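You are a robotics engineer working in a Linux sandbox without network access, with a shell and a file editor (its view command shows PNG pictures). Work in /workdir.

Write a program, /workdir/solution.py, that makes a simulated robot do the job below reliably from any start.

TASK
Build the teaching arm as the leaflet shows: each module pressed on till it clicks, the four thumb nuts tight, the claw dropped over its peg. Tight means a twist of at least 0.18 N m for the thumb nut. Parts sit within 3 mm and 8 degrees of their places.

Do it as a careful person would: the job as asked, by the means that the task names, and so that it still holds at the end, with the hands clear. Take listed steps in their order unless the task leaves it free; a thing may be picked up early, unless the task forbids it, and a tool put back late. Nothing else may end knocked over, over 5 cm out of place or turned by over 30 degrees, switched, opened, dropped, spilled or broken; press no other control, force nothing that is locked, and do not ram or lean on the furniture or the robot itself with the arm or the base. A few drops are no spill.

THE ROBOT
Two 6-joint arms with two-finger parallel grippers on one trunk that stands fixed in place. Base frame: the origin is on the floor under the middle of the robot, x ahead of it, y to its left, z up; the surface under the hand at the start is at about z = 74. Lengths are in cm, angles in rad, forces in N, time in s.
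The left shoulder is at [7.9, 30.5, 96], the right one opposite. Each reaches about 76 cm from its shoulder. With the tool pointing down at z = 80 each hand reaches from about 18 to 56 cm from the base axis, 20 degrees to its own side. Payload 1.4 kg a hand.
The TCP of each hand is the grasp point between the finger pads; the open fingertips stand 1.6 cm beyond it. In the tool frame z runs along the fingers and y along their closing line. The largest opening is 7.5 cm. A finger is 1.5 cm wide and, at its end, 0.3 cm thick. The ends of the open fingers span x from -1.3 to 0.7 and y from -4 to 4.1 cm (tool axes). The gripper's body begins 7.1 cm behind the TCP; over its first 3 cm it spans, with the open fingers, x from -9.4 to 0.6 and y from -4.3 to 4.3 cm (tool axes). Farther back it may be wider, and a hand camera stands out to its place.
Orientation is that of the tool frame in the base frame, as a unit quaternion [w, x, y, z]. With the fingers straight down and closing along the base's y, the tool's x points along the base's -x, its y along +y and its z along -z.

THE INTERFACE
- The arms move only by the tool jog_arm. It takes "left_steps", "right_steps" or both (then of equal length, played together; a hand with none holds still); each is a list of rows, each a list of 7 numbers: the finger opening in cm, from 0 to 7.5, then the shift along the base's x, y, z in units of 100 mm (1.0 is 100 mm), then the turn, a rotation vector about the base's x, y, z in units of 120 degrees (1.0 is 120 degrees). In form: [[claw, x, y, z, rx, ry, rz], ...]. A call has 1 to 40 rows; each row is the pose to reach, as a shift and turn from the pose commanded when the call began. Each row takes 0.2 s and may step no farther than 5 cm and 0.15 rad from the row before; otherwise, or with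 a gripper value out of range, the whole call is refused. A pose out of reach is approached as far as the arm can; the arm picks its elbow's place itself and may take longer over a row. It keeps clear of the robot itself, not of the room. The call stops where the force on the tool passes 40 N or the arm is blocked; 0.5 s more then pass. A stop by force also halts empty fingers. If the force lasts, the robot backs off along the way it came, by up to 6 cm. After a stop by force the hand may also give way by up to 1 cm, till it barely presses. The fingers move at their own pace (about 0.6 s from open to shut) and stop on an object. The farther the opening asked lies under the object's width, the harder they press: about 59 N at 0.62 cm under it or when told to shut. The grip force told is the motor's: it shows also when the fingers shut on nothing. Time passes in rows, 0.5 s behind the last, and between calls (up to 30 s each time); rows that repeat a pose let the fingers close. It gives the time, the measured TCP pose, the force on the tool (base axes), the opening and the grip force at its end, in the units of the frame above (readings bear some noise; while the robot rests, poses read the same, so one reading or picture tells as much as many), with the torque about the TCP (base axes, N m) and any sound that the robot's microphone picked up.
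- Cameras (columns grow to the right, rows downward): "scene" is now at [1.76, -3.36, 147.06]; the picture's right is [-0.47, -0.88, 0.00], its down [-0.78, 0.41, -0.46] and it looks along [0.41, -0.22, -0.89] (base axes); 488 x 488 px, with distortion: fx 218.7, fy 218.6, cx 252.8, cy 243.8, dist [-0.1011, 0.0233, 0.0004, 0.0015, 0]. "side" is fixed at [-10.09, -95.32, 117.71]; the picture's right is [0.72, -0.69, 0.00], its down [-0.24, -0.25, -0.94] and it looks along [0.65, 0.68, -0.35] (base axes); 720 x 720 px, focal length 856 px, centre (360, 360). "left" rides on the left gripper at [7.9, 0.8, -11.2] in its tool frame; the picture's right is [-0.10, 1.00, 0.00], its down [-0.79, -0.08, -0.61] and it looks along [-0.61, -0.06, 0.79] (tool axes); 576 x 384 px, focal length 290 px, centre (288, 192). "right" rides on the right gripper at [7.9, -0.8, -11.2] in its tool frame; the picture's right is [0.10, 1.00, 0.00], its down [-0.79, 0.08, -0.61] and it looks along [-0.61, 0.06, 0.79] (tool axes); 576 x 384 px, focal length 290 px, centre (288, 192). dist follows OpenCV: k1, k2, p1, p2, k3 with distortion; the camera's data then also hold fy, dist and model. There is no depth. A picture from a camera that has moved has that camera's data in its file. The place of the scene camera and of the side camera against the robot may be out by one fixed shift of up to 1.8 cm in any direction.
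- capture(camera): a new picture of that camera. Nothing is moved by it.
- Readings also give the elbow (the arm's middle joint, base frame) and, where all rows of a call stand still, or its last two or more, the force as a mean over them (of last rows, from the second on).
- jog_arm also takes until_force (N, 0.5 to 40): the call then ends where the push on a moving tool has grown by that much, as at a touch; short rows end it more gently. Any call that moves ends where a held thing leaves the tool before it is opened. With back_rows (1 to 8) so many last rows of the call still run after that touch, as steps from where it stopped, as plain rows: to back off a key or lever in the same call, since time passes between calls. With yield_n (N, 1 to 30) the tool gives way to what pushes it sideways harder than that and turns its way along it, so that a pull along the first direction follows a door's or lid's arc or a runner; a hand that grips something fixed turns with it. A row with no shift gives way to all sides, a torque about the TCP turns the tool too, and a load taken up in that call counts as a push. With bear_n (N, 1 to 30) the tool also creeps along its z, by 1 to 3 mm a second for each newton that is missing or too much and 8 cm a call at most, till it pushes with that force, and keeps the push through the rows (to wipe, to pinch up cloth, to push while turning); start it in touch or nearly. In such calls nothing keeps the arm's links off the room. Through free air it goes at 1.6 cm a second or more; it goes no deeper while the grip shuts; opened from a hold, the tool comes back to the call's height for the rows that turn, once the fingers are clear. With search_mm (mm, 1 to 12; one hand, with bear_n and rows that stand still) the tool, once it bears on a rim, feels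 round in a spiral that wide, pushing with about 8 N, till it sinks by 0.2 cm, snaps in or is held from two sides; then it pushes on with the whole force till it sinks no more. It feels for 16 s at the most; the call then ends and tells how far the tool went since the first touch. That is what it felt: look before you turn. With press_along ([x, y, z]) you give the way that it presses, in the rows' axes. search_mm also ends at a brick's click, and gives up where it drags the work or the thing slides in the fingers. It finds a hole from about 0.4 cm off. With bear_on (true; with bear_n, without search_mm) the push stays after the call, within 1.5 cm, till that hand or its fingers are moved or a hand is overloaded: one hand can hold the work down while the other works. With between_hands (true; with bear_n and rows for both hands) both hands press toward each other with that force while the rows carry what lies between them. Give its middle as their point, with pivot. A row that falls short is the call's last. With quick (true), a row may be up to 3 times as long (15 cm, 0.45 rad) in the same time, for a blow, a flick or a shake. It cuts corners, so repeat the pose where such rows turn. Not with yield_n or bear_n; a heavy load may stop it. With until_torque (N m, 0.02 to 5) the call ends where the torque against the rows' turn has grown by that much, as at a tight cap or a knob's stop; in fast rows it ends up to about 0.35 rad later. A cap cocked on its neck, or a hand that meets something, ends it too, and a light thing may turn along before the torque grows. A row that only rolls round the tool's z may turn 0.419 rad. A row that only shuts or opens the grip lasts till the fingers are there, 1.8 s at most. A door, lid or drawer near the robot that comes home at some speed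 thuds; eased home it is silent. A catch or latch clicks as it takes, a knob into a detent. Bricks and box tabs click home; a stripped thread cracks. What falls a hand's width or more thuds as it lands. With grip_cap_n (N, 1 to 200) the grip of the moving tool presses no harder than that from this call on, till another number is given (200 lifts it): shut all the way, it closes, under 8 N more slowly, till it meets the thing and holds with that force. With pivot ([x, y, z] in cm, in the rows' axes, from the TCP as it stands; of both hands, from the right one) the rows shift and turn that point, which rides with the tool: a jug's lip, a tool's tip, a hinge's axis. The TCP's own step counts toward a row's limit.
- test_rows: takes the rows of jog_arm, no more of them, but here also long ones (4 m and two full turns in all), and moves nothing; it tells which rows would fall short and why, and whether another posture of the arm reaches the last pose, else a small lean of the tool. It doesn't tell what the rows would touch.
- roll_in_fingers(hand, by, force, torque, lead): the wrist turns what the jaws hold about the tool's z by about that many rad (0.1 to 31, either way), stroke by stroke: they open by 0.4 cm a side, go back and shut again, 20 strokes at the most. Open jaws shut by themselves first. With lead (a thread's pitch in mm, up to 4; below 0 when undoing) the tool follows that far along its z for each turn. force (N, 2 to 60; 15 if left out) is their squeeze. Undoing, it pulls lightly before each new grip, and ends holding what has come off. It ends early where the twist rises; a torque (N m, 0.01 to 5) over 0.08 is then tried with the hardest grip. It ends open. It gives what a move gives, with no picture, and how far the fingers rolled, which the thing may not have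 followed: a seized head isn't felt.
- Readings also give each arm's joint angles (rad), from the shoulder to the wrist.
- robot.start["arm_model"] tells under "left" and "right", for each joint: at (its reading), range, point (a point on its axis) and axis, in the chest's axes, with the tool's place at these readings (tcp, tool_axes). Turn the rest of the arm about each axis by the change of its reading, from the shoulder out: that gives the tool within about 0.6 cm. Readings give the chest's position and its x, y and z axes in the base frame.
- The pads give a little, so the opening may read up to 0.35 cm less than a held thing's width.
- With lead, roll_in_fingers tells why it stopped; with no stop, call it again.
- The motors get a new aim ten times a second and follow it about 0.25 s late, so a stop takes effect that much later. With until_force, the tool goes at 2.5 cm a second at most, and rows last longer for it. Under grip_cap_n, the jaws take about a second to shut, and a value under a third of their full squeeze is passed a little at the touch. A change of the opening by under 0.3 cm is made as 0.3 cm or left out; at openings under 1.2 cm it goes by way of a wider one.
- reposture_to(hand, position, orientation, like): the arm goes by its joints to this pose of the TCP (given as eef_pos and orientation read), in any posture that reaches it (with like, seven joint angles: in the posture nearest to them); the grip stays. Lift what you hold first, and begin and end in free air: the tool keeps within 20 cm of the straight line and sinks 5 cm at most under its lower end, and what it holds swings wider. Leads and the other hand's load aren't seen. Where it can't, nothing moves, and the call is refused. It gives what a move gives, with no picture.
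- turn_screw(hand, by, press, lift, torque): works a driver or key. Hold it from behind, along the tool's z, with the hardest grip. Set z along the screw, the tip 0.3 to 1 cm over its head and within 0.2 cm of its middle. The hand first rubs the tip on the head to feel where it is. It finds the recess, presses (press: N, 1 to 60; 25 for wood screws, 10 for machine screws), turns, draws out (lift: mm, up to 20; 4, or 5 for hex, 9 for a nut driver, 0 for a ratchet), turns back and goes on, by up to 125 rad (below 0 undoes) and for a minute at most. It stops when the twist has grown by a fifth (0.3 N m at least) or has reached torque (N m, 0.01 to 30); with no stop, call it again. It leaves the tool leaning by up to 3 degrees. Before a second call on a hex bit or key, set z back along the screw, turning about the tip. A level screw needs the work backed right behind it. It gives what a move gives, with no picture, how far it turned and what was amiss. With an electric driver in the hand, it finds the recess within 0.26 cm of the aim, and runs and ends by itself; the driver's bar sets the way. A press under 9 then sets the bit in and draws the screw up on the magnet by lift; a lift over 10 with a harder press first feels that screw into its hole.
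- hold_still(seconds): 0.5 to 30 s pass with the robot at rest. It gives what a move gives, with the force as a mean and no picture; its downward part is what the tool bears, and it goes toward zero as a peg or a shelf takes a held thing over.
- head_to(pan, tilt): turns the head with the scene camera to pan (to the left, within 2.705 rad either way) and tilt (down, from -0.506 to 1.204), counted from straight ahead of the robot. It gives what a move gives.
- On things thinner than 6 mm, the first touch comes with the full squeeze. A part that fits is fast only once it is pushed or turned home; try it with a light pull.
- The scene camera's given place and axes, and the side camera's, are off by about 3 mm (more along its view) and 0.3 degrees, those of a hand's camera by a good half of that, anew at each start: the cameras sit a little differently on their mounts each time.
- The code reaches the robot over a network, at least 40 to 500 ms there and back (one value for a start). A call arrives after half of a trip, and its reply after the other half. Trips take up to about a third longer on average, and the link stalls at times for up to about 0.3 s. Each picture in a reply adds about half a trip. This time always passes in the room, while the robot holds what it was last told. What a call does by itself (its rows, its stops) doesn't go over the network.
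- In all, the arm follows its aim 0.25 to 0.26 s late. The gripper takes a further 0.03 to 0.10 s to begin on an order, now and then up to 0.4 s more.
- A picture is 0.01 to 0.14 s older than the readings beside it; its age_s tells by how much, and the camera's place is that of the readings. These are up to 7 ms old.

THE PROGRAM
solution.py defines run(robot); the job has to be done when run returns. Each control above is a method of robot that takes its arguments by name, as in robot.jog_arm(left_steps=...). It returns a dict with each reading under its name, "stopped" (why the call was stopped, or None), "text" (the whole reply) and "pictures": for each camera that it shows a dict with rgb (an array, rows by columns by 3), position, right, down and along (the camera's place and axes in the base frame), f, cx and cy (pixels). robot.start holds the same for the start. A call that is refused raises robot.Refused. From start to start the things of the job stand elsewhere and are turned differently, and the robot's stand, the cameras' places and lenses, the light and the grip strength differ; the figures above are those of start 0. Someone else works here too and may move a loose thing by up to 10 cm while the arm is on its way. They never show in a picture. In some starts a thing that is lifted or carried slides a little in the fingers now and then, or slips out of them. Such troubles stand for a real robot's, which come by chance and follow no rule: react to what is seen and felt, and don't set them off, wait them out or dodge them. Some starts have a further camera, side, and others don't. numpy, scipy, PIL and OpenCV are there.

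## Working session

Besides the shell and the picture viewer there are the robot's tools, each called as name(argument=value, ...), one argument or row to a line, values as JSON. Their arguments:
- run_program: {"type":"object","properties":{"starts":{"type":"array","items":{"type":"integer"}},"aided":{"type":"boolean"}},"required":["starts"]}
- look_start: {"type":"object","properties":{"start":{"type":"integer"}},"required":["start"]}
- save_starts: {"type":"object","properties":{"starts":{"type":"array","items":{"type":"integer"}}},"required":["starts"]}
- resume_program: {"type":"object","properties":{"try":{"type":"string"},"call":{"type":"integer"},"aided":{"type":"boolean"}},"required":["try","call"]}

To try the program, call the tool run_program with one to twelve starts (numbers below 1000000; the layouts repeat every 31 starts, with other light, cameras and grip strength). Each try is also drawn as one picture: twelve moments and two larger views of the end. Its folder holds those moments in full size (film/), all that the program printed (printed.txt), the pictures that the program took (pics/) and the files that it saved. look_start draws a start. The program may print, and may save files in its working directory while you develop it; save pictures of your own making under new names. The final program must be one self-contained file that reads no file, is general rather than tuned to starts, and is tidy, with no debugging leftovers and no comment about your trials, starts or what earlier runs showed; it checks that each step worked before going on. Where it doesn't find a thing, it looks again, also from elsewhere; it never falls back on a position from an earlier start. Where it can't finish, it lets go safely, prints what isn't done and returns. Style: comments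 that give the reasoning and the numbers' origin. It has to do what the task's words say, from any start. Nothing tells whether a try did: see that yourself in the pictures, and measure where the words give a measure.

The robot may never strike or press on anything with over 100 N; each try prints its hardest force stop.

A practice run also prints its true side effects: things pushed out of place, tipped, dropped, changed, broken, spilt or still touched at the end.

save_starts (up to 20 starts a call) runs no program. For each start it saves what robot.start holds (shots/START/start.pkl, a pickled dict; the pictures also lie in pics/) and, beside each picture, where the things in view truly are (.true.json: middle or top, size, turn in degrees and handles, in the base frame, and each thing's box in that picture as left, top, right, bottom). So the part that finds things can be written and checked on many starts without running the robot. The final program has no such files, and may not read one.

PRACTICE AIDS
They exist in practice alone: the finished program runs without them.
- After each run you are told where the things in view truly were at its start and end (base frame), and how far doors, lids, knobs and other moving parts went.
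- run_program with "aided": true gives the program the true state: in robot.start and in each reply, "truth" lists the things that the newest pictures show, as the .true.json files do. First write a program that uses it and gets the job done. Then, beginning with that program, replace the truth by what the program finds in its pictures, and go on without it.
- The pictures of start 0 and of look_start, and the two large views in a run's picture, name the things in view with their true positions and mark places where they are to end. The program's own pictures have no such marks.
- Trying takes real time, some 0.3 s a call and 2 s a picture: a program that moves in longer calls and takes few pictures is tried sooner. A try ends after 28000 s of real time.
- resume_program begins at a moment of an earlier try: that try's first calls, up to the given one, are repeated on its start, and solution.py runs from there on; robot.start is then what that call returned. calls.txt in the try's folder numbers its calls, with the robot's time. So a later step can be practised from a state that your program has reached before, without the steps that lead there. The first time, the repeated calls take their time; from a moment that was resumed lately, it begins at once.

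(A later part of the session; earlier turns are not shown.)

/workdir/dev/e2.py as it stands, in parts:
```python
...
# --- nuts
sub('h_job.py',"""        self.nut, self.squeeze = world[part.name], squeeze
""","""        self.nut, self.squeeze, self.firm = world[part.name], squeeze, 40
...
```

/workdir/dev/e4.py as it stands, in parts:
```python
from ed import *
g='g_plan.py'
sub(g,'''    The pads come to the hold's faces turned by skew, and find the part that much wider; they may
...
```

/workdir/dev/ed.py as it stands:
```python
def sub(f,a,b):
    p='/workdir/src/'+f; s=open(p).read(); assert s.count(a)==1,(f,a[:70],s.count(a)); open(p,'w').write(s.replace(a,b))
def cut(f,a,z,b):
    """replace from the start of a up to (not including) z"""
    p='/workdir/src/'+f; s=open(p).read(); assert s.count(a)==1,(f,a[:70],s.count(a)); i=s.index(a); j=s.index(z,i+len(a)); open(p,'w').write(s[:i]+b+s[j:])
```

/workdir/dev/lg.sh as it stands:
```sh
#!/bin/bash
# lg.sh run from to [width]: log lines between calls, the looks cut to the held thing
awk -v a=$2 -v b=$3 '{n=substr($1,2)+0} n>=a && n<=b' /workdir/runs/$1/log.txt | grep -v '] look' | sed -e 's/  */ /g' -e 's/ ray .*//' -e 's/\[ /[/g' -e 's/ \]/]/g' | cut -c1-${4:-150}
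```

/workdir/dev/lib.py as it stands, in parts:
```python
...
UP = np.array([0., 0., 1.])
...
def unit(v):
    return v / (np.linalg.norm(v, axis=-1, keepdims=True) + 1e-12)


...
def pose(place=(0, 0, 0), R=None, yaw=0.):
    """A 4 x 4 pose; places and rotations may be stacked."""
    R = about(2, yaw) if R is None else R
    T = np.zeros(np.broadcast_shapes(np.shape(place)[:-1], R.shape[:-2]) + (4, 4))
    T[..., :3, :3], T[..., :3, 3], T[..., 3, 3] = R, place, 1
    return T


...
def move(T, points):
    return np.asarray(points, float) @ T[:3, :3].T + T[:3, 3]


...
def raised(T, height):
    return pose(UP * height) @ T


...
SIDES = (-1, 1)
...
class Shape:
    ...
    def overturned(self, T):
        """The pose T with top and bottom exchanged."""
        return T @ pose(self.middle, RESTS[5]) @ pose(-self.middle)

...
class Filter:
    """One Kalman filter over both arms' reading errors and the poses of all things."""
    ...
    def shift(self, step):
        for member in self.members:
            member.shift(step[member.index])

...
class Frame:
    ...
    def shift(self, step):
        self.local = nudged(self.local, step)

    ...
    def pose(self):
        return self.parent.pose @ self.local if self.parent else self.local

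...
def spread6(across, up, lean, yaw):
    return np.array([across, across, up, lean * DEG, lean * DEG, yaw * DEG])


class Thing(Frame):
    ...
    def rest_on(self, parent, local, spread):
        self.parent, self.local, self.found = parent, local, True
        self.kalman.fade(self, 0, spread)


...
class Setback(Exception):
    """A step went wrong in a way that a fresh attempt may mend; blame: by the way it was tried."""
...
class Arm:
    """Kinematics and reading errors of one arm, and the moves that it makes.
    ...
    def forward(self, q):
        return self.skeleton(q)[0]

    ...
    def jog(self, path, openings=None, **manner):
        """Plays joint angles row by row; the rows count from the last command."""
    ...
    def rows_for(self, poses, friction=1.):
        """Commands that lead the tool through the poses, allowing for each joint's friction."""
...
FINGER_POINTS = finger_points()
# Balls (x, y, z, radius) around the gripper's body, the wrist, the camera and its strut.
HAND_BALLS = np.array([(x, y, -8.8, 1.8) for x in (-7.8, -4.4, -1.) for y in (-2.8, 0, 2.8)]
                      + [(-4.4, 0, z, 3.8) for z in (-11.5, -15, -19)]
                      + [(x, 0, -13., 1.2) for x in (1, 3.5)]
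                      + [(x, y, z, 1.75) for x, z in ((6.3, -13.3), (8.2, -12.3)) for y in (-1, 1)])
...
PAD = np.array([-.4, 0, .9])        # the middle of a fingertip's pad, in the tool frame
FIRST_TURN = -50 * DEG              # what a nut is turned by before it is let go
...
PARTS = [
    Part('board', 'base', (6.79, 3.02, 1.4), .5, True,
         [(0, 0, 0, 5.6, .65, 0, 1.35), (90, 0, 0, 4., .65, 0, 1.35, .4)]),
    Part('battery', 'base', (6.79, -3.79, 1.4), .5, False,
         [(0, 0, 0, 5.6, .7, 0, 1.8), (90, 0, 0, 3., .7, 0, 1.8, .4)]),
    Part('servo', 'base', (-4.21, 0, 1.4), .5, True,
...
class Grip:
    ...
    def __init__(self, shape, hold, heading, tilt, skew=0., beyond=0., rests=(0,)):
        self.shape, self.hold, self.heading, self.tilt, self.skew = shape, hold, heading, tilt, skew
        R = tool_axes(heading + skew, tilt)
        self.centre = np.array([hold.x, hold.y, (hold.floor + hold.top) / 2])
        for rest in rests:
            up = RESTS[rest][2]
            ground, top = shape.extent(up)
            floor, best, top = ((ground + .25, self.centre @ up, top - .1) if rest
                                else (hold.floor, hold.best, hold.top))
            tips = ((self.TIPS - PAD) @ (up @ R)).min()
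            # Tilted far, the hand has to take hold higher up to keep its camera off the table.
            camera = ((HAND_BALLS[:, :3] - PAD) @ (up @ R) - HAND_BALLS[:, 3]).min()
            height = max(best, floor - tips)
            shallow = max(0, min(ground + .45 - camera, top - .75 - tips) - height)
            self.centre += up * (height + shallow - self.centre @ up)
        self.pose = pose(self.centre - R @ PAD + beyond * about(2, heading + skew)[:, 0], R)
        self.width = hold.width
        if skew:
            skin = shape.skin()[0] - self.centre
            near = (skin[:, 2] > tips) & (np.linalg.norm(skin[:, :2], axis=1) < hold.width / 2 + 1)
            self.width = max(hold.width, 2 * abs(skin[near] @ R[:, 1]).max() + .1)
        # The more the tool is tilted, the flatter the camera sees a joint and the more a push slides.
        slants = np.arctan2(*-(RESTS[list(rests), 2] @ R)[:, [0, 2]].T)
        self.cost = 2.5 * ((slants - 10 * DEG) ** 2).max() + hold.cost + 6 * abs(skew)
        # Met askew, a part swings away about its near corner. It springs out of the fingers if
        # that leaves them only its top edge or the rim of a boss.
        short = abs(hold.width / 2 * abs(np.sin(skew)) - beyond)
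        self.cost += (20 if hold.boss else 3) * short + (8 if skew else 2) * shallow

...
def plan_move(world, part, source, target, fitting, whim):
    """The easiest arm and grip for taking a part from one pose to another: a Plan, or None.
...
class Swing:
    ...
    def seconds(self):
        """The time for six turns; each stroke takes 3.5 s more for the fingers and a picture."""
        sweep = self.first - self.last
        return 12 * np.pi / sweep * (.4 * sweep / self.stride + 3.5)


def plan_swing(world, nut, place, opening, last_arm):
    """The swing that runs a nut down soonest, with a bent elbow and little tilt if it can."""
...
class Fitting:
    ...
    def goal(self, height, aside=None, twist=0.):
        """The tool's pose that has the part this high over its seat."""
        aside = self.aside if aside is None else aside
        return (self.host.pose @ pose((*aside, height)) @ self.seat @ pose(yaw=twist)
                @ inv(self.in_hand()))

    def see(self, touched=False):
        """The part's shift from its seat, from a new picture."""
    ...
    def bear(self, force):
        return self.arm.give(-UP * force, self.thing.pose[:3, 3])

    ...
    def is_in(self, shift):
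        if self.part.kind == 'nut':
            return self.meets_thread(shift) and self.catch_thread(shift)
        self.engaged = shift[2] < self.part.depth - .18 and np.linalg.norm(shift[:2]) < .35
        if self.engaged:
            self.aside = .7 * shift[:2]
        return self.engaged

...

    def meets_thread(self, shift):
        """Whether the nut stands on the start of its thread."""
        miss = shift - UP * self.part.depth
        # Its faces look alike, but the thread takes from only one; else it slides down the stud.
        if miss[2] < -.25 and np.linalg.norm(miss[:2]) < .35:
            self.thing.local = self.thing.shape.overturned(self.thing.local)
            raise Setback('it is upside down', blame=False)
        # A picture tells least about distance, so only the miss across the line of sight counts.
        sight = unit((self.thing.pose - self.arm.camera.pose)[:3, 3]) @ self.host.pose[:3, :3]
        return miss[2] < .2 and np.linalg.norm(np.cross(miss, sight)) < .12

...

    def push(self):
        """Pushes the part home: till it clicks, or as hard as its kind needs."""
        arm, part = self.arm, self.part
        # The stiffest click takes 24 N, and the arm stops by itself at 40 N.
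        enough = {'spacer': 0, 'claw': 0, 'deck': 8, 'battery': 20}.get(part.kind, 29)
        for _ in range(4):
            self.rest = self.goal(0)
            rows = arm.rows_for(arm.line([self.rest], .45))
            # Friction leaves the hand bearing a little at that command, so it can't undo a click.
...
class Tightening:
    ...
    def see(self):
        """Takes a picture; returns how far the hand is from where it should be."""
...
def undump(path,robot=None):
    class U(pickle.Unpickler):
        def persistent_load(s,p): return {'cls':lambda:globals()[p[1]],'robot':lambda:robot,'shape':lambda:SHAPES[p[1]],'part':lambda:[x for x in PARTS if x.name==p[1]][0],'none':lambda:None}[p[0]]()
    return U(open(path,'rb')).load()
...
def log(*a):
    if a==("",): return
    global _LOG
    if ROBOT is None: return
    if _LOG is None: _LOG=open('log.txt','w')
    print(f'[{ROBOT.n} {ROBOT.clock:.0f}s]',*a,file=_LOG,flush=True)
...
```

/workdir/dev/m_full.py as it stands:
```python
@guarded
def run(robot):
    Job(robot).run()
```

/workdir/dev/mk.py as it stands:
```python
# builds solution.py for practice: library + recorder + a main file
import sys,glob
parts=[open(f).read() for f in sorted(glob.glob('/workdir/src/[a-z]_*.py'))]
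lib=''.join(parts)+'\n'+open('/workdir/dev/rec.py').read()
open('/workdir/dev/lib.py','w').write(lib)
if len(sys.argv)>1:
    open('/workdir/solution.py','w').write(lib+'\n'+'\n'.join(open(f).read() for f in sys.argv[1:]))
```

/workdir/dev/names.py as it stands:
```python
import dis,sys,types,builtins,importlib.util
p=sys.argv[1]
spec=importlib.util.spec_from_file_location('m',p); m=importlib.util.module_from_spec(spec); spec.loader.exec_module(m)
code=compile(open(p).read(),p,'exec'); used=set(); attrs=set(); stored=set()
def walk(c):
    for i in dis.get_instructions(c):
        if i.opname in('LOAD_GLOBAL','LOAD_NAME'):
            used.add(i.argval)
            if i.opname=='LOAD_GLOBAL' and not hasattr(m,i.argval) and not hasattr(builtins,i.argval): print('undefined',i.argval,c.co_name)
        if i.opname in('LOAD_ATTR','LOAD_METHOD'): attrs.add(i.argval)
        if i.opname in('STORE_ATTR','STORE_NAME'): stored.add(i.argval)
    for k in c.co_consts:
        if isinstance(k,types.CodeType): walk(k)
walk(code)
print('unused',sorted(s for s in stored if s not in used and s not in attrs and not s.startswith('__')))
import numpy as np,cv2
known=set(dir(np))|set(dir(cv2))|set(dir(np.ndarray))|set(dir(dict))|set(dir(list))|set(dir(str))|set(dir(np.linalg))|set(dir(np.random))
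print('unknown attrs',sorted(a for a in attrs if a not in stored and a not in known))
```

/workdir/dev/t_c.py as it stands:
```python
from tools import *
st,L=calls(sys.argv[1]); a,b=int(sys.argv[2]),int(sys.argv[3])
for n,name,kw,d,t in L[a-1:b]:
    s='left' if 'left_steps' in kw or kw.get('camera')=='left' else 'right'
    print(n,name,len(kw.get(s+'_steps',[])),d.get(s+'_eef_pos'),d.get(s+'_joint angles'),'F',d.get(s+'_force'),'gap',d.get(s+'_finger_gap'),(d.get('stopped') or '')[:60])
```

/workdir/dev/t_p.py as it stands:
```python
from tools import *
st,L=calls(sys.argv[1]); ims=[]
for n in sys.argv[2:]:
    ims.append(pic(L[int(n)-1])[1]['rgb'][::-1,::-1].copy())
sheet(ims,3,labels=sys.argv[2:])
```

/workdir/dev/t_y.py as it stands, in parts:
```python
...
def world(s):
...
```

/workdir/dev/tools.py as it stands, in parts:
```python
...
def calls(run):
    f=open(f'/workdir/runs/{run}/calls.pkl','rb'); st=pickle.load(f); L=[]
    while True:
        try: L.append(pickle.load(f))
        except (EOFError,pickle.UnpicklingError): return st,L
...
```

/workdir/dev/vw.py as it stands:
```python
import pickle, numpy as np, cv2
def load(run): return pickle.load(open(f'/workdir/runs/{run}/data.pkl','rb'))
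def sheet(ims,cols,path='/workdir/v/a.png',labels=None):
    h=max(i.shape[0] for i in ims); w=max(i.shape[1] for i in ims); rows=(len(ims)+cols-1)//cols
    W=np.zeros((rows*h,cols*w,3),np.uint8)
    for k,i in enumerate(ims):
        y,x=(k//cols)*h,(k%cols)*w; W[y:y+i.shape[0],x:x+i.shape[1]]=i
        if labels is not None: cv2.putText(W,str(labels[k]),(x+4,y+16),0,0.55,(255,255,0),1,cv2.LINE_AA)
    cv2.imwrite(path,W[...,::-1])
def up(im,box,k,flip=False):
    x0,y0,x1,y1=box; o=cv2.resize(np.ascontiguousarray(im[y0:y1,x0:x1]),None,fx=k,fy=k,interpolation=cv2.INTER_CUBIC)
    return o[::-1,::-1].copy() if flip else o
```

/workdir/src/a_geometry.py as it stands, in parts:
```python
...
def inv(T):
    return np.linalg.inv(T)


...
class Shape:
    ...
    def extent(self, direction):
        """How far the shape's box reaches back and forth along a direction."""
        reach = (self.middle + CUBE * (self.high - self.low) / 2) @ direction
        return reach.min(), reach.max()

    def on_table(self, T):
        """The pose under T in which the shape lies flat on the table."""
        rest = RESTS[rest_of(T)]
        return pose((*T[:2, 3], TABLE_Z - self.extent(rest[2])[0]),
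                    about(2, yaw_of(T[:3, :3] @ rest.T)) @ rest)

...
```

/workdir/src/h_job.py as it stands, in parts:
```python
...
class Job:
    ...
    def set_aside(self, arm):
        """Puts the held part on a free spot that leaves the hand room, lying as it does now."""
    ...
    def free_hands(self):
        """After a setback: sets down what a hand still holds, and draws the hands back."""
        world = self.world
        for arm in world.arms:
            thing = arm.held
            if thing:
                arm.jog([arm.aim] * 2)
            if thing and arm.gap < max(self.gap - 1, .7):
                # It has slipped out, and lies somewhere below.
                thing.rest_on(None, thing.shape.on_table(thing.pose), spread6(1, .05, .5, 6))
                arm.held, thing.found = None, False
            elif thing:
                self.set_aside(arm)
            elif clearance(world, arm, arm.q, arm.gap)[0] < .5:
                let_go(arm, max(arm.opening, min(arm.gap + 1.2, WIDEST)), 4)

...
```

```bash
cd /workdir/dev; cat > t_hand.py <<'E'
from tools import *
import glob
ims=[]
for run in sys.argv[1:]:
    st,L=calls(run)
    if 'side' not in st['pictures']: print(run,'no side'); continue
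    class R: start=st
    arm=Arm(R,'right',Filter()); p=st['pictures']['side']; T=arm.forward(arm.q)
    C=np.array([p['right'],p['down'],p['along']]); pr=lambda P:(lambda c:c[...,:2]/c[...,2:]*p['f']+[p['cx'],p['cy']])((P-np.array(p['position']))@C.T)
    c=pr(move(T,np.array([[-3,0,-9.]])))[0]; k=3; x0,y0=int(c[0]-170),int(c[1]-170)
    im=cv2.resize(np.pad(p['rgb'],((200,200),(200,200),(0,0)))[y0+200:y0+540,x0+200:x0+540].copy(),None,fx=k,fy=k,interpolation=cv2.INTER_CUBIC)
    im=np.clip((im/255.)**.6*255,0,255).astype('u1')
    for b in HAND_BALLS:
        P=move(T,b[None,:3])[0]; u=(pr(P)-[x0,y0])*k; r=b[3]*p['f']/((P-p['position'])@C[2])*k
        cv2.circle(im,tuple(u.astype(int)),int(r),(0,255,0),1,cv2.LINE_AA)
    for P in move(T,np.vstack([(FINGER_POINTS+[0,3.75,0])*[1,s,1] for s in SIDES])):
        cv2.circle(im,tuple(((pr(P)-[x0,y0])*k).astype(int)),2,(255,0,0),-1)
    ims.append(im)
sheet(ims[:2],2)
E
python t_hand.py 034_start3001 034_start3002 034_start3005 034_start3008 034_start3011
```

```text
(no output)
```

View /workdir/v/a.png

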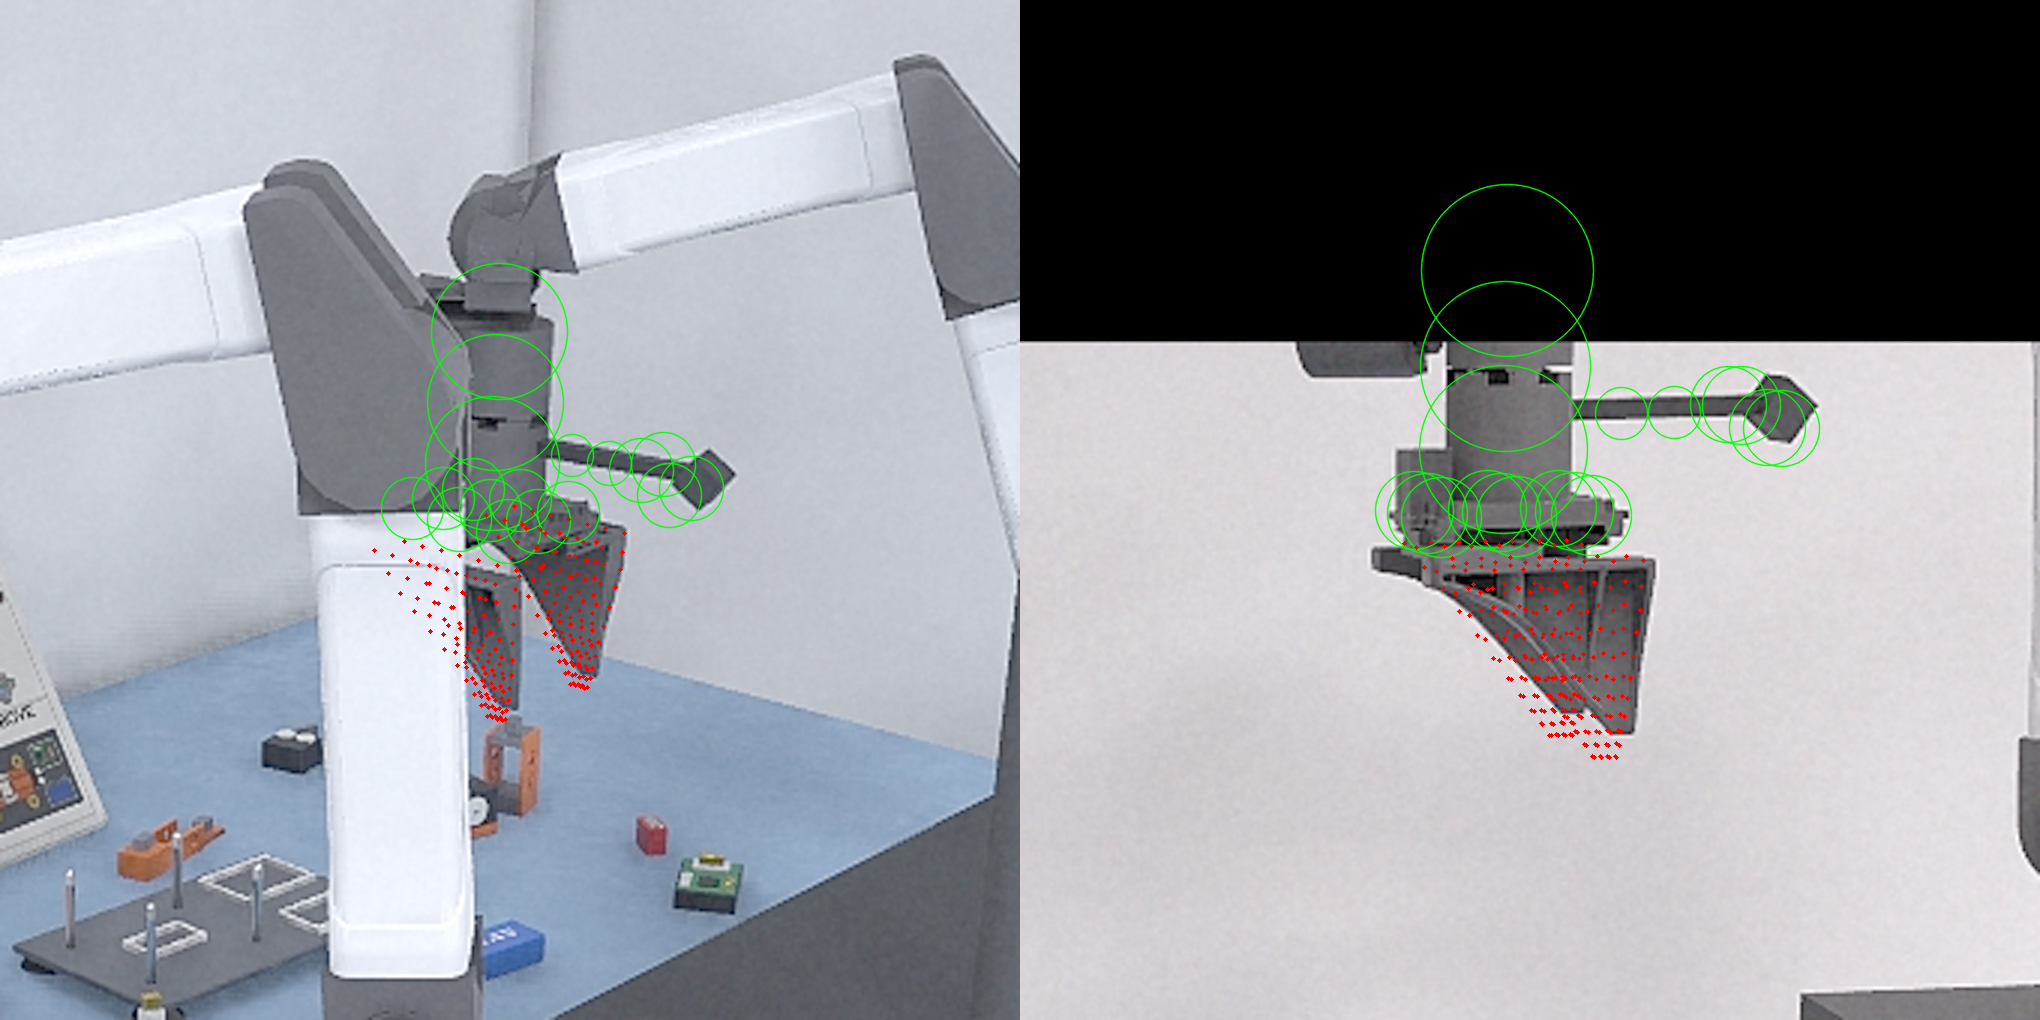

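```bash
cd /workdir/dev; python - <<'E'
from ed import *
sub('g_plan.py','''# Balls (x, y, z, radius) around the gripper's body, the wrist, the camera and its strut.
HAND_BALLS = np.array([(x, y, -8.8, 1.8) for x in (-7.8, -4.4, -1.) for y in (-2.8, 0, 2.8)]
''','''# Balls (x, y, z, radius) around the fingers' heel, the gripper's body, the wrist, the camera's
# strut and the camera, sized from side views of the hand.
HAND_BALLS = np.array([(-9., y, -5.9, .8) for y in np.linspace(-4.5, 4.5, 7)]
                      + [(x, y, -8.8, 1.8) for x in (-7.8, -4.4, -1.) for y in (-2.8, 0, 2.8)]
''')
sub('g_plan.py','''            # Tilted far, the hand has to take hold higher up to keep its camera off the table.
            camera = (''','''            # Tilted far, the hand has to take hold higher up to keep camera and heel off the table.
            hand = (''')
sub('g_plan.py','ground + .45 - camera','ground + .45 - hand')
cut('h_job.py','''    def meets_thread(self, shift):''','''    def push(self):''','''    def over_stud(self, shift):
        """A picture tells least about distance, so only the miss across the line of sight counts."""
        miss = shift - UP * min(shift[2], self.part.depth)
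        sight = unit((self.thing.pose - self.arm.camera.pose)[:3, 3]) @ self.host.pose[:3, :3]
        return miss[2] < .2 and np.linalg.norm(np.cross(miss, sight)) < .12

    def catch_thread(self, shift):
        """Gives the nut its first turn, and tries with a light pull whether it has taken."""
        arm, aside, low = self.arm, .7 * shift[:2], shift[2] - .1
        rows = arm.rows_for([self.goal(low, aside, FIRST_TURN * k / 7) for k in range(1, 8)])
        self.engaged, self.rest, self.ease = True, self.goal(low, aside, FIRST_TURN), rows[-1]
        arm.jog([q + self.bear(4) for q in rows + rows[-1:]])
        height = self.see(touched=True)[2]
        # Its faces look alike, but the thread takes from only one; else it slides down the stud.
        if height < self.part.depth / 2:
            self.engaged, self.thing.local = False, self.thing.shape.overturned(self.thing.local)
            raise Setback('it is upside down', blame=False)
        # This raises a loose nut by about 0.4 cm.
        arm.jog([arm.rows_for([raised(self.rest, .16)])[0] - self.bear(3.5)] * 2)
        self.engaged = self.see(touched=True)[2] < height + .15
        return self.engaged

''')
sub('h_job.py','self.meets_thread(shift) and','self.over_stud(shift) and')
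E
python mk.py; cat > t_pl.py <<'E'
from tools import *
import lib,glob,re
NEW=lib.HAND_BALLS.copy(); OLD=NEW[7:]
for run in sys.argv[1:]:
    for f in sorted(glob.glob(f'/workdir/runs/{run}/j*.pkl'),key=lambda p:int(re.findall(r'/j(\d+)_',p)[0])):
        job=undump(f); world=job.world; part=PARTS[len(job.done)]; res=[]
        if part.kind=='spacer': continue
        for B in (OLD,NEW):
            lib.HAND_BALLS=B
            if '_tig' in f:
                s=plan_swing(world,world[part.name],(world['base'].pose@part.seat)[:3,3],4.4,job.last_arm); res.append(s.seconds()/50)
            else:
                p=plan_move(world,part,world[part.name].pose,world[part.host].pose@part.seat,True,job.whim); res.append(p.cost if p else 99)
        if abs(res[0]-res[1])>.1: print(run,f.split('/')[-1],np.round(res,2),flush=True)
    print(run,'done',flush=True)
E
(python t_pl.py 033_start189 033_start196 033_start197 033_start199 033_start203 030_start171 > /tmp/p1.txt 2>&1 &) ; timeout 560 python t_pl.py 033_start205 033_start208 033_start211 033_start214 033_start215 030_start178; cat /tmp/p1.txt
```

```text
033_start205 done
033_start208 done
033_start211 j818_head.pkl [1.84 1.62]
033_start211 done
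033_start214 j579_disc.pkl [0.25 0.41]
033_start214 j733_claw.pkl [0.99 1.26]
033_start214 done
033_start215 done
030_start178 done
033_start189 j285_nut1.pkl [0.41 0.27]
033_start189 done
033_start196 done
033_start197 done
033_start199 done
033_start203 done
030_start171 j860_head.pkl [1.88 1.77]
030_start171 done
```

```bash
cd /workdir; bash dev/lg.sh 034_start3008 60 180 140 | grep -v "approach\|lifted" | head -70
```

```text
[62 120s] see enter F (-0.14 -0.06 2.80|0.1 0.2 0.6) F [0.1 -0.6 1.7] aim [0. 0.]
[64 123s] see enter F (-0.08 0.00 1.24|0.2 0.2 0.0) F [-0.5 0.5 1.6] aim [0. 0.]
[66 126s] see enter T (0.02 -0.03 0.03|-0.1 -0.1 -0.1) F [0.4 0.3 2.1] aim [0. 0.]
[67 130s] push 22 [-1.7 0.3 22.4] 0 (-0.19 -0.04 -0.34|0.0 0.3 -0.0)
[69 131s] see push T (0.02 -0.03 0.03|0.1 -0.0 -0.1) F [-6. -1.1 3.6] aim [0.01 -0.02]
[71 135s] released (0.02 0.02 0.10|0.0 0.1 -0.0) 0.84 clicks 0
[71 135s] ===== stopover servo right 90 50 0 cost 1.6 -> 0.1 [37. -13.37]
[76 149s] gripped 3.91 58.1 [3.7 4.3 3.3] (-0.11 0.06 0.04|-0.3 0.2 0.6)
[77 150s] HEARD None stopped in row 4 (right hand): the held thing left the tool; the commanded pose is now the measured one
[77 150s] SETBACK servo stopped in row 4 (right hand): the held thing left the tool; the commanded pose is now the measured one | fit:2517 s
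[78 152s] SEEK servo [60.75 7.55 74.]
[81 163s] guess servo 0.02 [60.21 4.96 74.] 0 -46
[81 163s] find servo [(0, 8.9), (1, 11.5), (1, 11.5), (3, 12.8), (3, 12.8), (5, 9.1)]
[81 163s] guess servo 0.39 [51.29 -15.64 77.34] 3 153
[81 163s] guess servo 0.39 [51.29 -15.64 77.34] 3 153
[83 171s] guess servo 0.26 [64.68 9.49 74.] 0 -76
[83 171s] find servo []
[85 177s] guess servo 0.05 [59. 5.71 74.] 0 -63
[85 177s] find servo []
[87 183s] guess servo 0.26 [61.31 13. 73.99] 0 -69
[87 183s] find servo [(0, 9.4), (2, 12.0), (2, 12.0), (3, 9.4), (3, 11.6), (5, 6.9)]
[87 183s] guess servo 0.52 [52.12 -19.13 76.37] 2 -99
[89 194s] HEARD thud None
[94 203s] find servo []
[97 213s] guess servo 0.45 [51.5 -20.09 75.64] 2 -99
[97 213s] find servo [(4, 7.3), (4, 7.3)]
[97 213s] guess servo 0.37 [51.22 -16.48 77.36] 4 -141
[97 213s] guess servo 0.37 [51.22 -16.48 77.36] 4 -141
[100 224s] guess servo 0.39 [50.36 -19.72 75.88] 2 -108
[100 224s] find servo []
[103 232s] guess servo 0.0 [52.33 -19.27 76.42] 2 -97
[103 232s] find servo []
[106 240s] guess servo 0.0 [47.1 -19.79 76.05] 2 -103
[106 240s] find servo []
[109 248s] guess servo 0.0 [52.32 -19.27 76.45] 2 -97
[109 248s] find servo []
[111 253s] guess servo 0.0 [52.47 -18.99 76.44] 2 -98
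[111 253s] find servo []
[114 261s] guess servo 0.0 [51.29 -20.73 76.19] 2 -94
[114 261s] find servo []
[117 270s] guess servo 0.0 [53.47 -19.32 76.03] 2 -98
[117 270s] find servo []
[120 276s] guess servo 0.37 [51.11 -20.27 75.94] 2 -100
[120 276s] find servo [(0, 8.3), (5, 9.4)]
[120 276s] guess servo 0.25 [50.78 -24.71 79.22] 5 -177
[120 276s] guess servo 0.27 [50.76 -24.51 75.38] 0 -170
[122 282s] guess servo 0.33 [49.78 -19.75 75.77] 2 -89
[122 282s] find servo []
[124 286s] guess servo 0.0 [52.97 -18.65 76.42] 2 -105
[124 286s] find servo []
[126 292s] guess servo 0.0 [52.34 -19.31 76.44] 2 -97
[126 292s] find servo [(0, 9.5)]
[126 292s] guess servo 0.47 [53.66 -24.37 74.] 0 -166
[132 306s] find servo []
[134 310s] guess servo 0.0 [53.03 -25.64 74.01] 0 -167
[134 310s] find servo []
[136 314s] guess servo 0.0 [51.23 -23.45 73.99] 0 -162
[136 314s] find servo [(1, 34.6), (1, 34.6), (4, 39.6), (4, 39.6), (5, 19.6)]
[136 314s] guess servo 0.74 [22.12 -74.95 76.01] 4 64
[142 328s] find servo [(0, 56.8), (1, 73.6), (1, 73.6), (4, 83.9), (4, 83.9), (5, 43.8)]
[142 328s] guess servo 0.77 [21.97 -75.09 76.06] 4 28
[142 328s] examined servo [22.1 -75.02 76.17] 90.8
[142 328s] ===== righting servo 4 0
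[147 345s] gripped 1.92 58.1 [0.4 0.3 -0.8] (0.03 0.06 -0.01|0.0 0.1 -0.4)
[154 367s] down -0.1 [-0.2 5.2 20.4] 6.0
[156 370s] ===== servo right 180 5 cost 1.8 4.4 3.4
[163 398s] gripped 1.92 58.4 [-0.2 0.9 2.3] (0.03 0.09 0.04|0.1 0.2 0.1)
[168 417s] see enter F (0.19 0.05 2.68|0.2 -0.4 -0.8) F [-6.7 -3.8 0.2] aim [0. 0.]
[170 419s] see enter F (-0.02 -0.02 1.20|0.0 0.1 -0.2) F [-5.6 -3.2 0.8] aim [0. 0.]
[172 423s] see enter T (-0.03 0.04 0.16|-0.1 -0.1 0.4) F [-7.3 -4.7 1.8] aim [0. 0.]
```

```bash
cd /workdir/dev; python t_c.py 034_start3008 75 92 | cut -c1-170; python t_p.py 034_start3008 75 81 83 85 87 90 136 142 2>&1 | tail -1
```

```text
75 capture 0 None None F None gap None 
76 jog_arm 6 [59.56, 8.94, 77.42] [0.698, 1.262, 0.0, 0.876, 0.147, 1.939, 0.351] F [3.7, 4.3, 3.3] gap 3.91 
77 jog_arm 4 [59.41, 8.91, 80.46] [0.698, 1.201, 0.0, 0.873, 0.218, 1.937, 0.351] F [0.9, 0.0, -1.8] gap 1.33 stopped in row 4 (right hand): the held thing left the tool;
78 jog_arm 2 [59.38, 8.9, 80.37] [0.698, 1.203, 0.0, 0.873, 0.216, 1.937, 0.351] F [0.9, 0.7, -0.9] gap 1.33 
79 jog_arm 30 [30.18, -42.25, 98.85] [-0.454, 0.073, 0.0, 1.703, 1.267, 1.569, -0.099] F [3.2, -1.6, 1.8] gap 1.33 
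80 jog_arm 14 [49.78, 12.2, 90.79] [0.374, 0.946, 0.0, 0.714, 1.346, 1.541, 0.019] F [-9.1, 3.2, -1.2] gap 7.5 
81 capture 0 None None F None gap None 
82 jog_arm 10 [38.24, 2.92, 96.37] [0.709, 0.546, 0.0, 1.173, 1.262, 1.805, 0.918] F [4.9, -4.0, 0.9] gap 7.5 
83 capture 0 None None F None gap None 
84 jog_arm 12 [46.47, 27.07, 96.5] [0.03, 0.475, 0.0, 1.279, 1.218, 1.271, -0.869] F [6.7, -0.5, 0.9] gap 7.5 
85 capture 0 None None F None gap None 
86 jog_arm 7 [40.49, 13.51, 93.87] [0.424, 0.487, 0.0, 1.368, 1.159, 1.525, 0.012] F [-2.6, 0.6, 0.5] gap 7.5 
87 capture 0 None None F None gap None 
88 jog_arm 11 [30.1, 41.89, 98.85] [-0.45, 0.066, 0.0, 1.709, 1.271, 1.562, -0.086] F [3.6, 1.6, 1.2] gap 7.5 
89 jog_arm 19 [52.39, -16.12, 86.39] [0.229, 1.105, 0.0, 0.6, 1.408, 1.581, 0.819] F [-9.1, -2.6, -0.6] gap 7.5 
90 capture 0 None None F None gap None 
91 jog_arm 16 [52.19, -20.84, 85.98] [0.262, 1.021, 0.0, 0.782, 1.318, 1.581, -0.731] F [9.4, 2.2, 0.2] gap 7.5 
92 capture 0 None None F None gap None 
```

View /workdir/v/a.png

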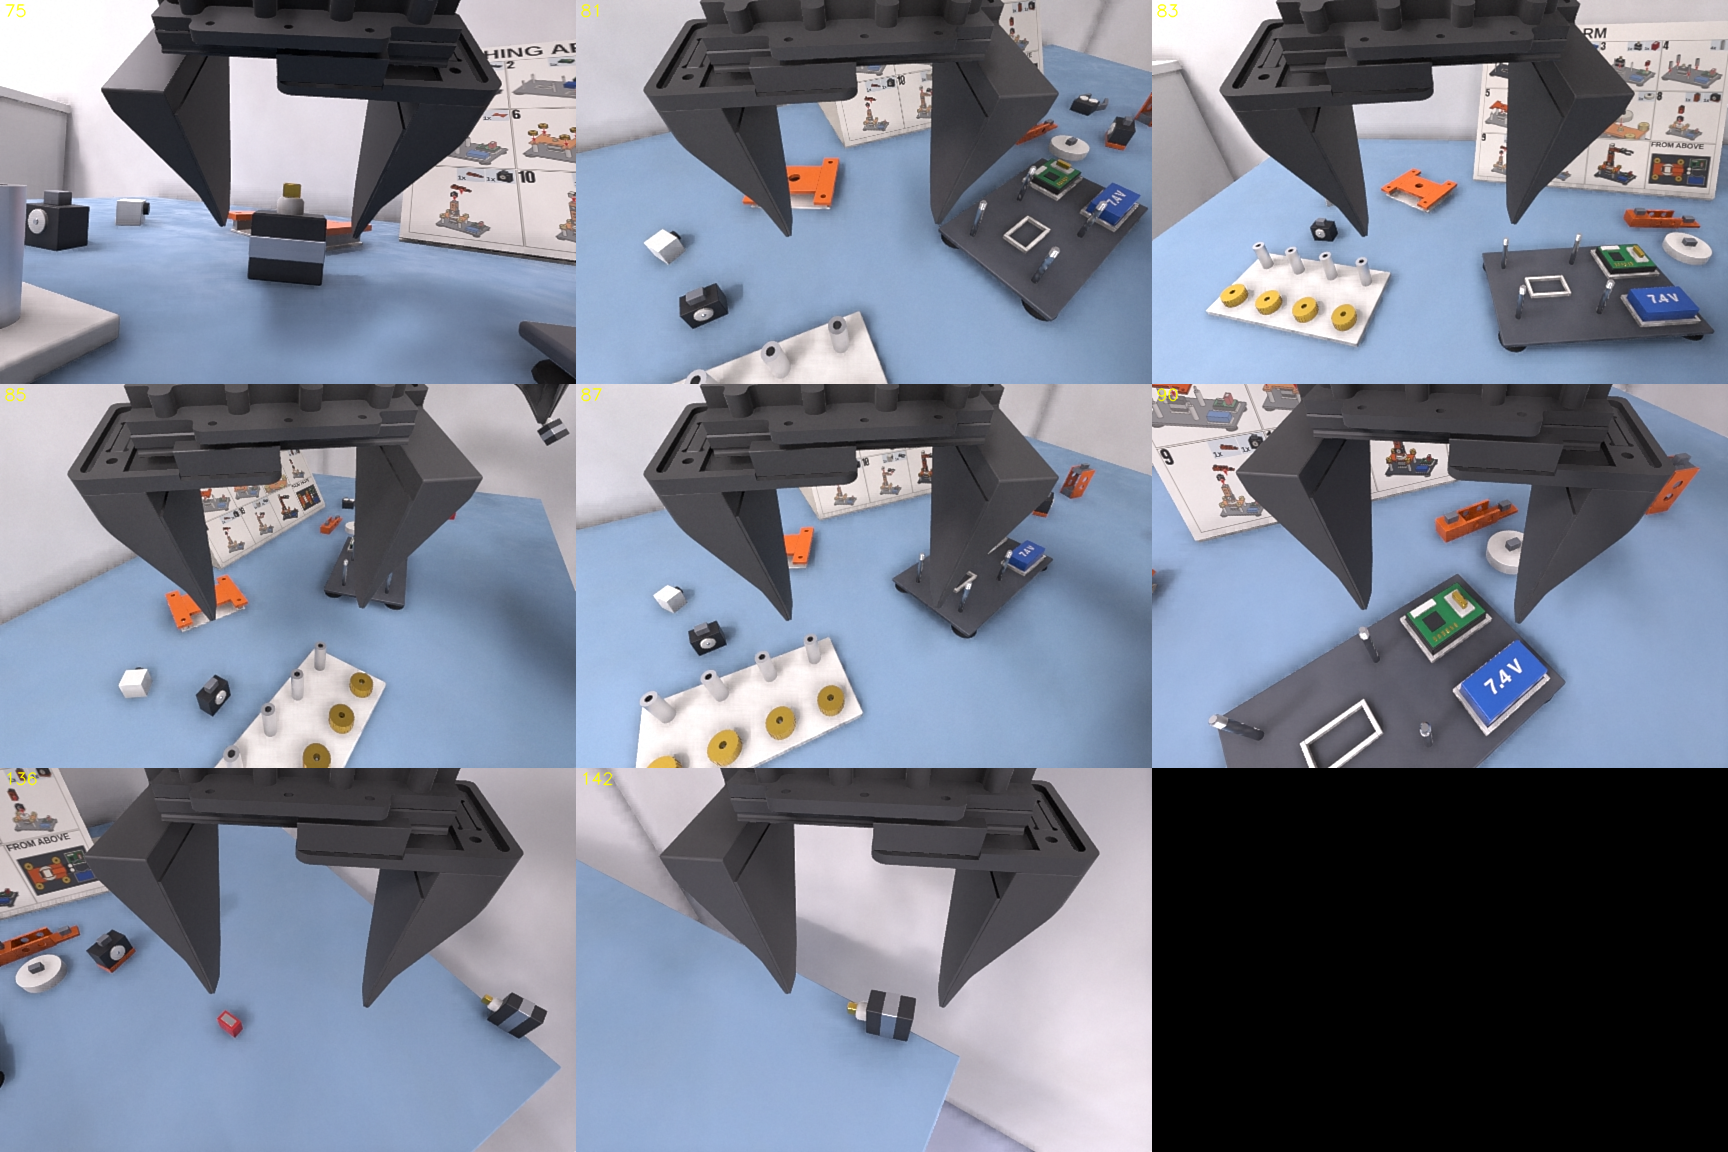

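```bash
cd /workdir/dev; cat > t_g.py <<'E'
from tools import *
import glob,re
for f in sorted(glob.glob('/workdir/runs/0[23]*/log.txt')):
    run=f.split('/')[-2]
    ls=[l for l in open(f) if 'SETBACK' in l and 'left the tool' in l and 'tighten' not in l]
    if not ls: continue
    try: st,L=calls(run)
    except Exception: continue
    for l in ls:
        n=int(l[1:].split()[0]); s='left' if 'left hand' in l else 'right'
        g=[L[k][3].get(s+'_finger_gap') for k in range(n-3,min(n+1,len(L)))]
        print(run,n,l.split('SETBACK')[1][:10],g,[w.split(':')[0] for w in l.split('|')[1].split()][-4:])
E
python t_g.py
```

```text
020_start32 51  battery s [5.51, None, 0.0, 0.0] ['set_on', 'bring', 'travel', 'jog']
020_start48 203  nut 1 sto [2.43, None, 2.19, 2.19] ['bring', 'park', 'travel', 'jog']
026_start79 662  head stop [2.58, None, 0.0, 0.0] ['put_down', 'bring', 'travel', 'jog']
028_start129 231  deck stop [2.13, None, 0.0, 0.0] ['set_on', 'bring', 'travel', 'jog']
028_start138 30  board sto [5.47, None, 0.0, 0.0] ['set_on', 'bring', 'travel', 'jog']Traceback (most recent call last):
  File "/workdir/dev/t_g.py", line 12, in <module>
    print(run,n,l.split('SETBACK')[1][:10],g,[w.split(':')[0] for w in l.split('|')[1].split()][-4:])
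                                                                       ~~~~~~~~~~~~^^^
IndexError: list index out of range
```

```bash
cd /workdir/dev; sed -i "s/,\[w.split.*$/,l.split('|')[-1].split()[-4:])/" t_g.py; python t_g.py | tail -n +6 | cut -c1-150; cat ../src/d_belief.py | sed -n 1,125p
```

```text
032_start2032 30  stopped i [2.96, None, 0.0, 0.0] ['now', 'the', 'measured', 'one']
033_start204 202  nut 1 sto [2.43, None, 0.0, 0.0] ['set_on:2470', 'bring:2222', 'travel:1486', 'jog:1018']
033_start205 195  deck stop [None, 2.14, 0.0, 0.0] ['set_on:2469', 'lift:2345', 'steer:1064', 'jog:1018']
033_start205 229  nut 1 sto [2.4, None, 0.0, 0.0] ['set_on:2470', 'bring:2222', 'travel:1486', 'jog:1018']
033_start211 792  forearm s [None, 1.28, 0.0, 0.0] ['set_on:2469', 'lift:2345', 'steer:1064', 'jog:1018']
033_start215 192  deck stop [None, 2.11, 0.0, 0.0] ['set_on:2469', 'lift:2345', 'steer:1064', 'jog:1018']
034_start3008 77  servo sto [None, 3.91, 1.33, 1.33] ['relay:2418', 'lift:2367', 'steer:1068', 'jog:1022']


# ---------------------------------------------------------------- what is where

class Filter:
    """One Kalman filter over both arms' reading errors and the poses of all things."""

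    def __init__(self):
        self.cov = np.zeros((0, 0))
        self.members = []

    def enrol(self, member, spread):
        old = len(self.cov)
        self.cov = np.pad(self.cov, (0, len(spread)))
        member.index = np.arange(old, len(self.cov))
        self.members.append(member)
        self.loosen(member, spread)

    def loosen(self, member, spread, axes=None):
        """Adds uncertainty, along the member's own axes if these are given."""
        noise = np.diag(np.square(spread))
        if axes is not None:
            both = np.kron(np.eye(2), axes)
            noise = both @ noise @ both.T
        self.cov[np.ix_(member.index, member.index)] += noise

    def fade(self, member, keep, spread):
        """Keeps this share of what was known about the member; the rest becomes fresh doubt."""
        self.cov[member.index] *= keep
        self.cov[:, member.index] *= keep
        self.loosen(member, np.sqrt(1 - keep ** 2) * np.asarray(spread))

    def shift(self, step):
        for member in self.members:
            member.shift(step[member.index])

    def observe(self, slopes, residual, spread):
        innovation = slopes @ self.cov @ slopes.T + np.diag(np.square(spread))
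        gain = np.linalg.solve(innovation, slopes @ self.cov).T
        self.shift(gain @ residual)
        self.settle(gain @ slopes @ self.cov)

    def settle(self, drop):
        self.cov -= drop
        self.cov = (self.cov + self.cov.T) / 2

    def spread(self, slopes):                                                     #DEV
        return np.sqrt(np.maximum(((slopes @ self.cov) * slopes).sum(1), 0))      #DEV
                                                                                  #DEV
    def save(self):
        return self.cov.copy(), [dict(vars(member)) for member in self.members]

    def restore(self, saved):
        """Takes back a guess that the picture did not bear out."""
        self.cov = saved[0].copy()
        for member, state in zip(self.members, saved[1]):
            vars(member).update(state)


class Frame:
    """An uncertain pose within a parent frame (None: the robot's base frame)."""

    def __init__(self, kalman, parent, local, spread):
        self.kalman, self.parent, self.local = kalman, parent, local
        kalman.enrol(self, spread)

    def shift(self, step):
        self.local = nudged(self.local, step)

    @property
    def pose(self):
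        return self.parent.pose @ self.local if self.parent else self.local

    def locate(self):
        """The pose in the base frame and its slopes with respect to the filter's state."""
        T, slopes = (self.parent.locate() if self.parent
                     else (np.eye(4), np.zeros((6, len(self.kalman.cov)))))
        R = T[:3, :3]
        slopes[:3] -= cross_matrix(R @ self.local[:3, 3]) @ slopes[3:]
        slopes[:3, self.index[:3]] += R
        slopes[3:, self.index[3:]] += R
        return T @ self.local, slopes

    def within(self, other):
        """As locate, but in the axes of another frame."""
        return relative(other.locate(), self.locate()) if other else self.locate()

    def attach(self, parent):
        """Rides with a new parent from now on, without moving."""
        self.local, slopes = self.within(parent)
        self.parent = parent
        cov = self.kalman.cov
        cov[self.index] = slopes @ cov
        cov[:, self.index] = cov @ slopes.T

    def insist(self, other, wanted, spread):
        """Feeds in that the pose within the other frame is the wanted one."""
        T, slopes = self.within(other)
        self.kalman.observe(slopes, step_between(T, wanted), spread)


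def relative(outer, inner):
    (A, slopes_a), (B, slopes_b) = outer, inner
    slopes = slopes_b - slopes_a
    slopes[:3] += cross_matrix(B[:3, 3] - A[:3, 3]) @ slopes_a[3:]
    R = A[:3, :3].T
    return inv(A) @ B, np.vstack([R @ slopes[:3], R @ slopes[3:]])


def spread6(across, up, lean, yaw):
    return np.array([across, across, up, lean * DEG, lean * DEG, yaw * DEG])


class Thing(Frame):
    def __init__(self, kalman, name):
        super().__init__(kalman, None, np.eye(4), np.zeros(6))
        self.name, self.kind = name, name.rstrip(' 1234')
        self.shape = SHAPES[self.kind]
        self.found = self.fitted = False
        self.support = 0.

    def chain(self):
        """This thing, the one that it stands on, and so on down."""
        return [self] + (self.parent.chain() if isinstance(self.parent, Thing) else [])
```

```bash
cd /workdir/dev; bash lg.sh 034_start3008 172 178 140; python - <<'E'
from ed import *
sub('h_job.py','''            if thing and arm.gap < max(self.gap - 1, .7):
                # It has slipped out, and lies somewhere below.
                thing.rest_on(None, thing.shape.on_table(thing.pose), spread6(1, .05, .5, 6))
                arm.held, thing.found = None, False
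            elif thing:
                self.set_aside(arm)
''','''            if thing and arm.gap < .3:
                # It has slipped out, and lies somewhere below.
                thing.rest_on(None, thing.shape.on_table(thing.pose), spread6(1, .05, .5, 6))
                arm.held, thing.found = None, False
            elif thing:
                if arm.gap < self.gap - 1:
                    # It has slipped, and the fingers have caught it by its narrower top.
                    top = thing.pose[2, 3] + thing.shape.extent(thing.pose[2, :3])[1]
                    fall = max(0, top - move(arm.tool.pose, PAD)[2] - .7)
                    thing.local = inv(arm.tool.pose) @ raised(thing.pose, -fall)
                self.set_aside(arm)
''')
E
sed -n 1,84p ../src/a_geometry.py
```

```text
[172 423s] see enter T (-0.03 0.04 0.16|-0.1 -0.1 0.4) F [-7.3 -4.7 1.8] aim [0. 0.]
[173 426s] HEARD snap None
[173 426s] push 22 [2.1 0.2 22.7] 1 (-0.26 -0.13 -0.41|-0.3 0.8 0.1)
[175 429s] released (0.02 0.00 0.07|-0.0 0.1 0.1) 0.8 clicks 1
[175 429s] ===== radio right 90 10 cost 0.2 3.8 2.8
[177 437s] approach (0.80 0.35 -4.82|0.2 0.2 0.0) moved (-0.00 -0.00 -0.00|-0.0 0.0 0.1)
import collections
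import functools
import itertools
import re

import cv2
import numpy as np
from scipy.spatial import ConvexHull

DEG = np.pi / 180
UP = np.array([0., 0., 1.])
TABLE_Z = 74.0


# ---------------------------------------------------------------- geometry

def unit(v):
    return v / (np.linalg.norm(v, axis=-1, keepdims=True) + 1e-12)


def cross_matrix(v):
    return np.array([[0, -v[2], v[1]], [v[2], 0, -v[0]], [-v[1], v[0], 0]])


def turn(vector):
    return cv2.Rodrigues(np.array(vector, float))[0]


def turn_of(rotation):
    return cv2.Rodrigues(np.ascontiguousarray(rotation, float))[0].ravel()


def about(axis, angle):
    """Rotations about one coordinate axis, for an angle or an array of them."""
    i, j = (axis + 1) % 3, (axis + 2) % 3
    R = np.zeros(np.shape(angle) + (3, 3))
    R[..., axis, axis] = 1
    R[..., i, i] = R[..., j, j] = np.cos(angle)
    R[..., j, i] = np.sin(angle)
    R[..., i, j] = -np.sin(angle)
    return R


def pose(place=(0, 0, 0), R=None, yaw=0.):
    """A 4 x 4 pose; places and rotations may be stacked."""
    R = about(2, yaw) if R is None else R
    T = np.zeros(np.broadcast_shapes(np.shape(place)[:-1], R.shape[:-2]) + (4, 4))
    T[..., :3, :3], T[..., :3, 3], T[..., 3, 3] = R, place, 1
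    return T


def inv(T):
    return np.linalg.inv(T)


def move(T, points):
    return np.asarray(points, float) @ T[:3, :3].T + T[:3, 3]


def move_each(poses, points):
    return points @ poses[:, :3, :3].transpose(0, 2, 1) + poses[:, None, :3, 3]


def nudged(T, step):
    """T shifted by step[:3] and turned about its own origin by step[3:] (outer axes)."""
    return pose(T[:3, 3] + step[:3], turn(step[3:]) @ T[:3, :3])


def step_between(A, B):
    return np.r_[B[:3, 3] - A[:3, 3], turn_of(B[:3, :3] @ A[:3, :3].T)]


def raised(T, height):
    return pose(UP * height) @ T


def yaw_of(T):
    return np.arctan2(T[1, 0], T[0, 0])


def lean_of(T):
    return np.arccos(np.clip(T[2, 2], -1, 1))
```

```bash
cd /workdir/dev; python mk.py m_full.py; python names.py /workdir/solution.py | head -1; cp -r ../src ../old/src_035; rm -rf ../runs/02[0-6]_*/ov ../runs/02[0-6]_*/pics; df -h /workdir | tail -1
```

```text
unused ['blame', 'io', 'merit', 'persistent_id', 'persistent_load', 'spread', 'undump']
/dev/vda        252G   16G   66G  19% /
```

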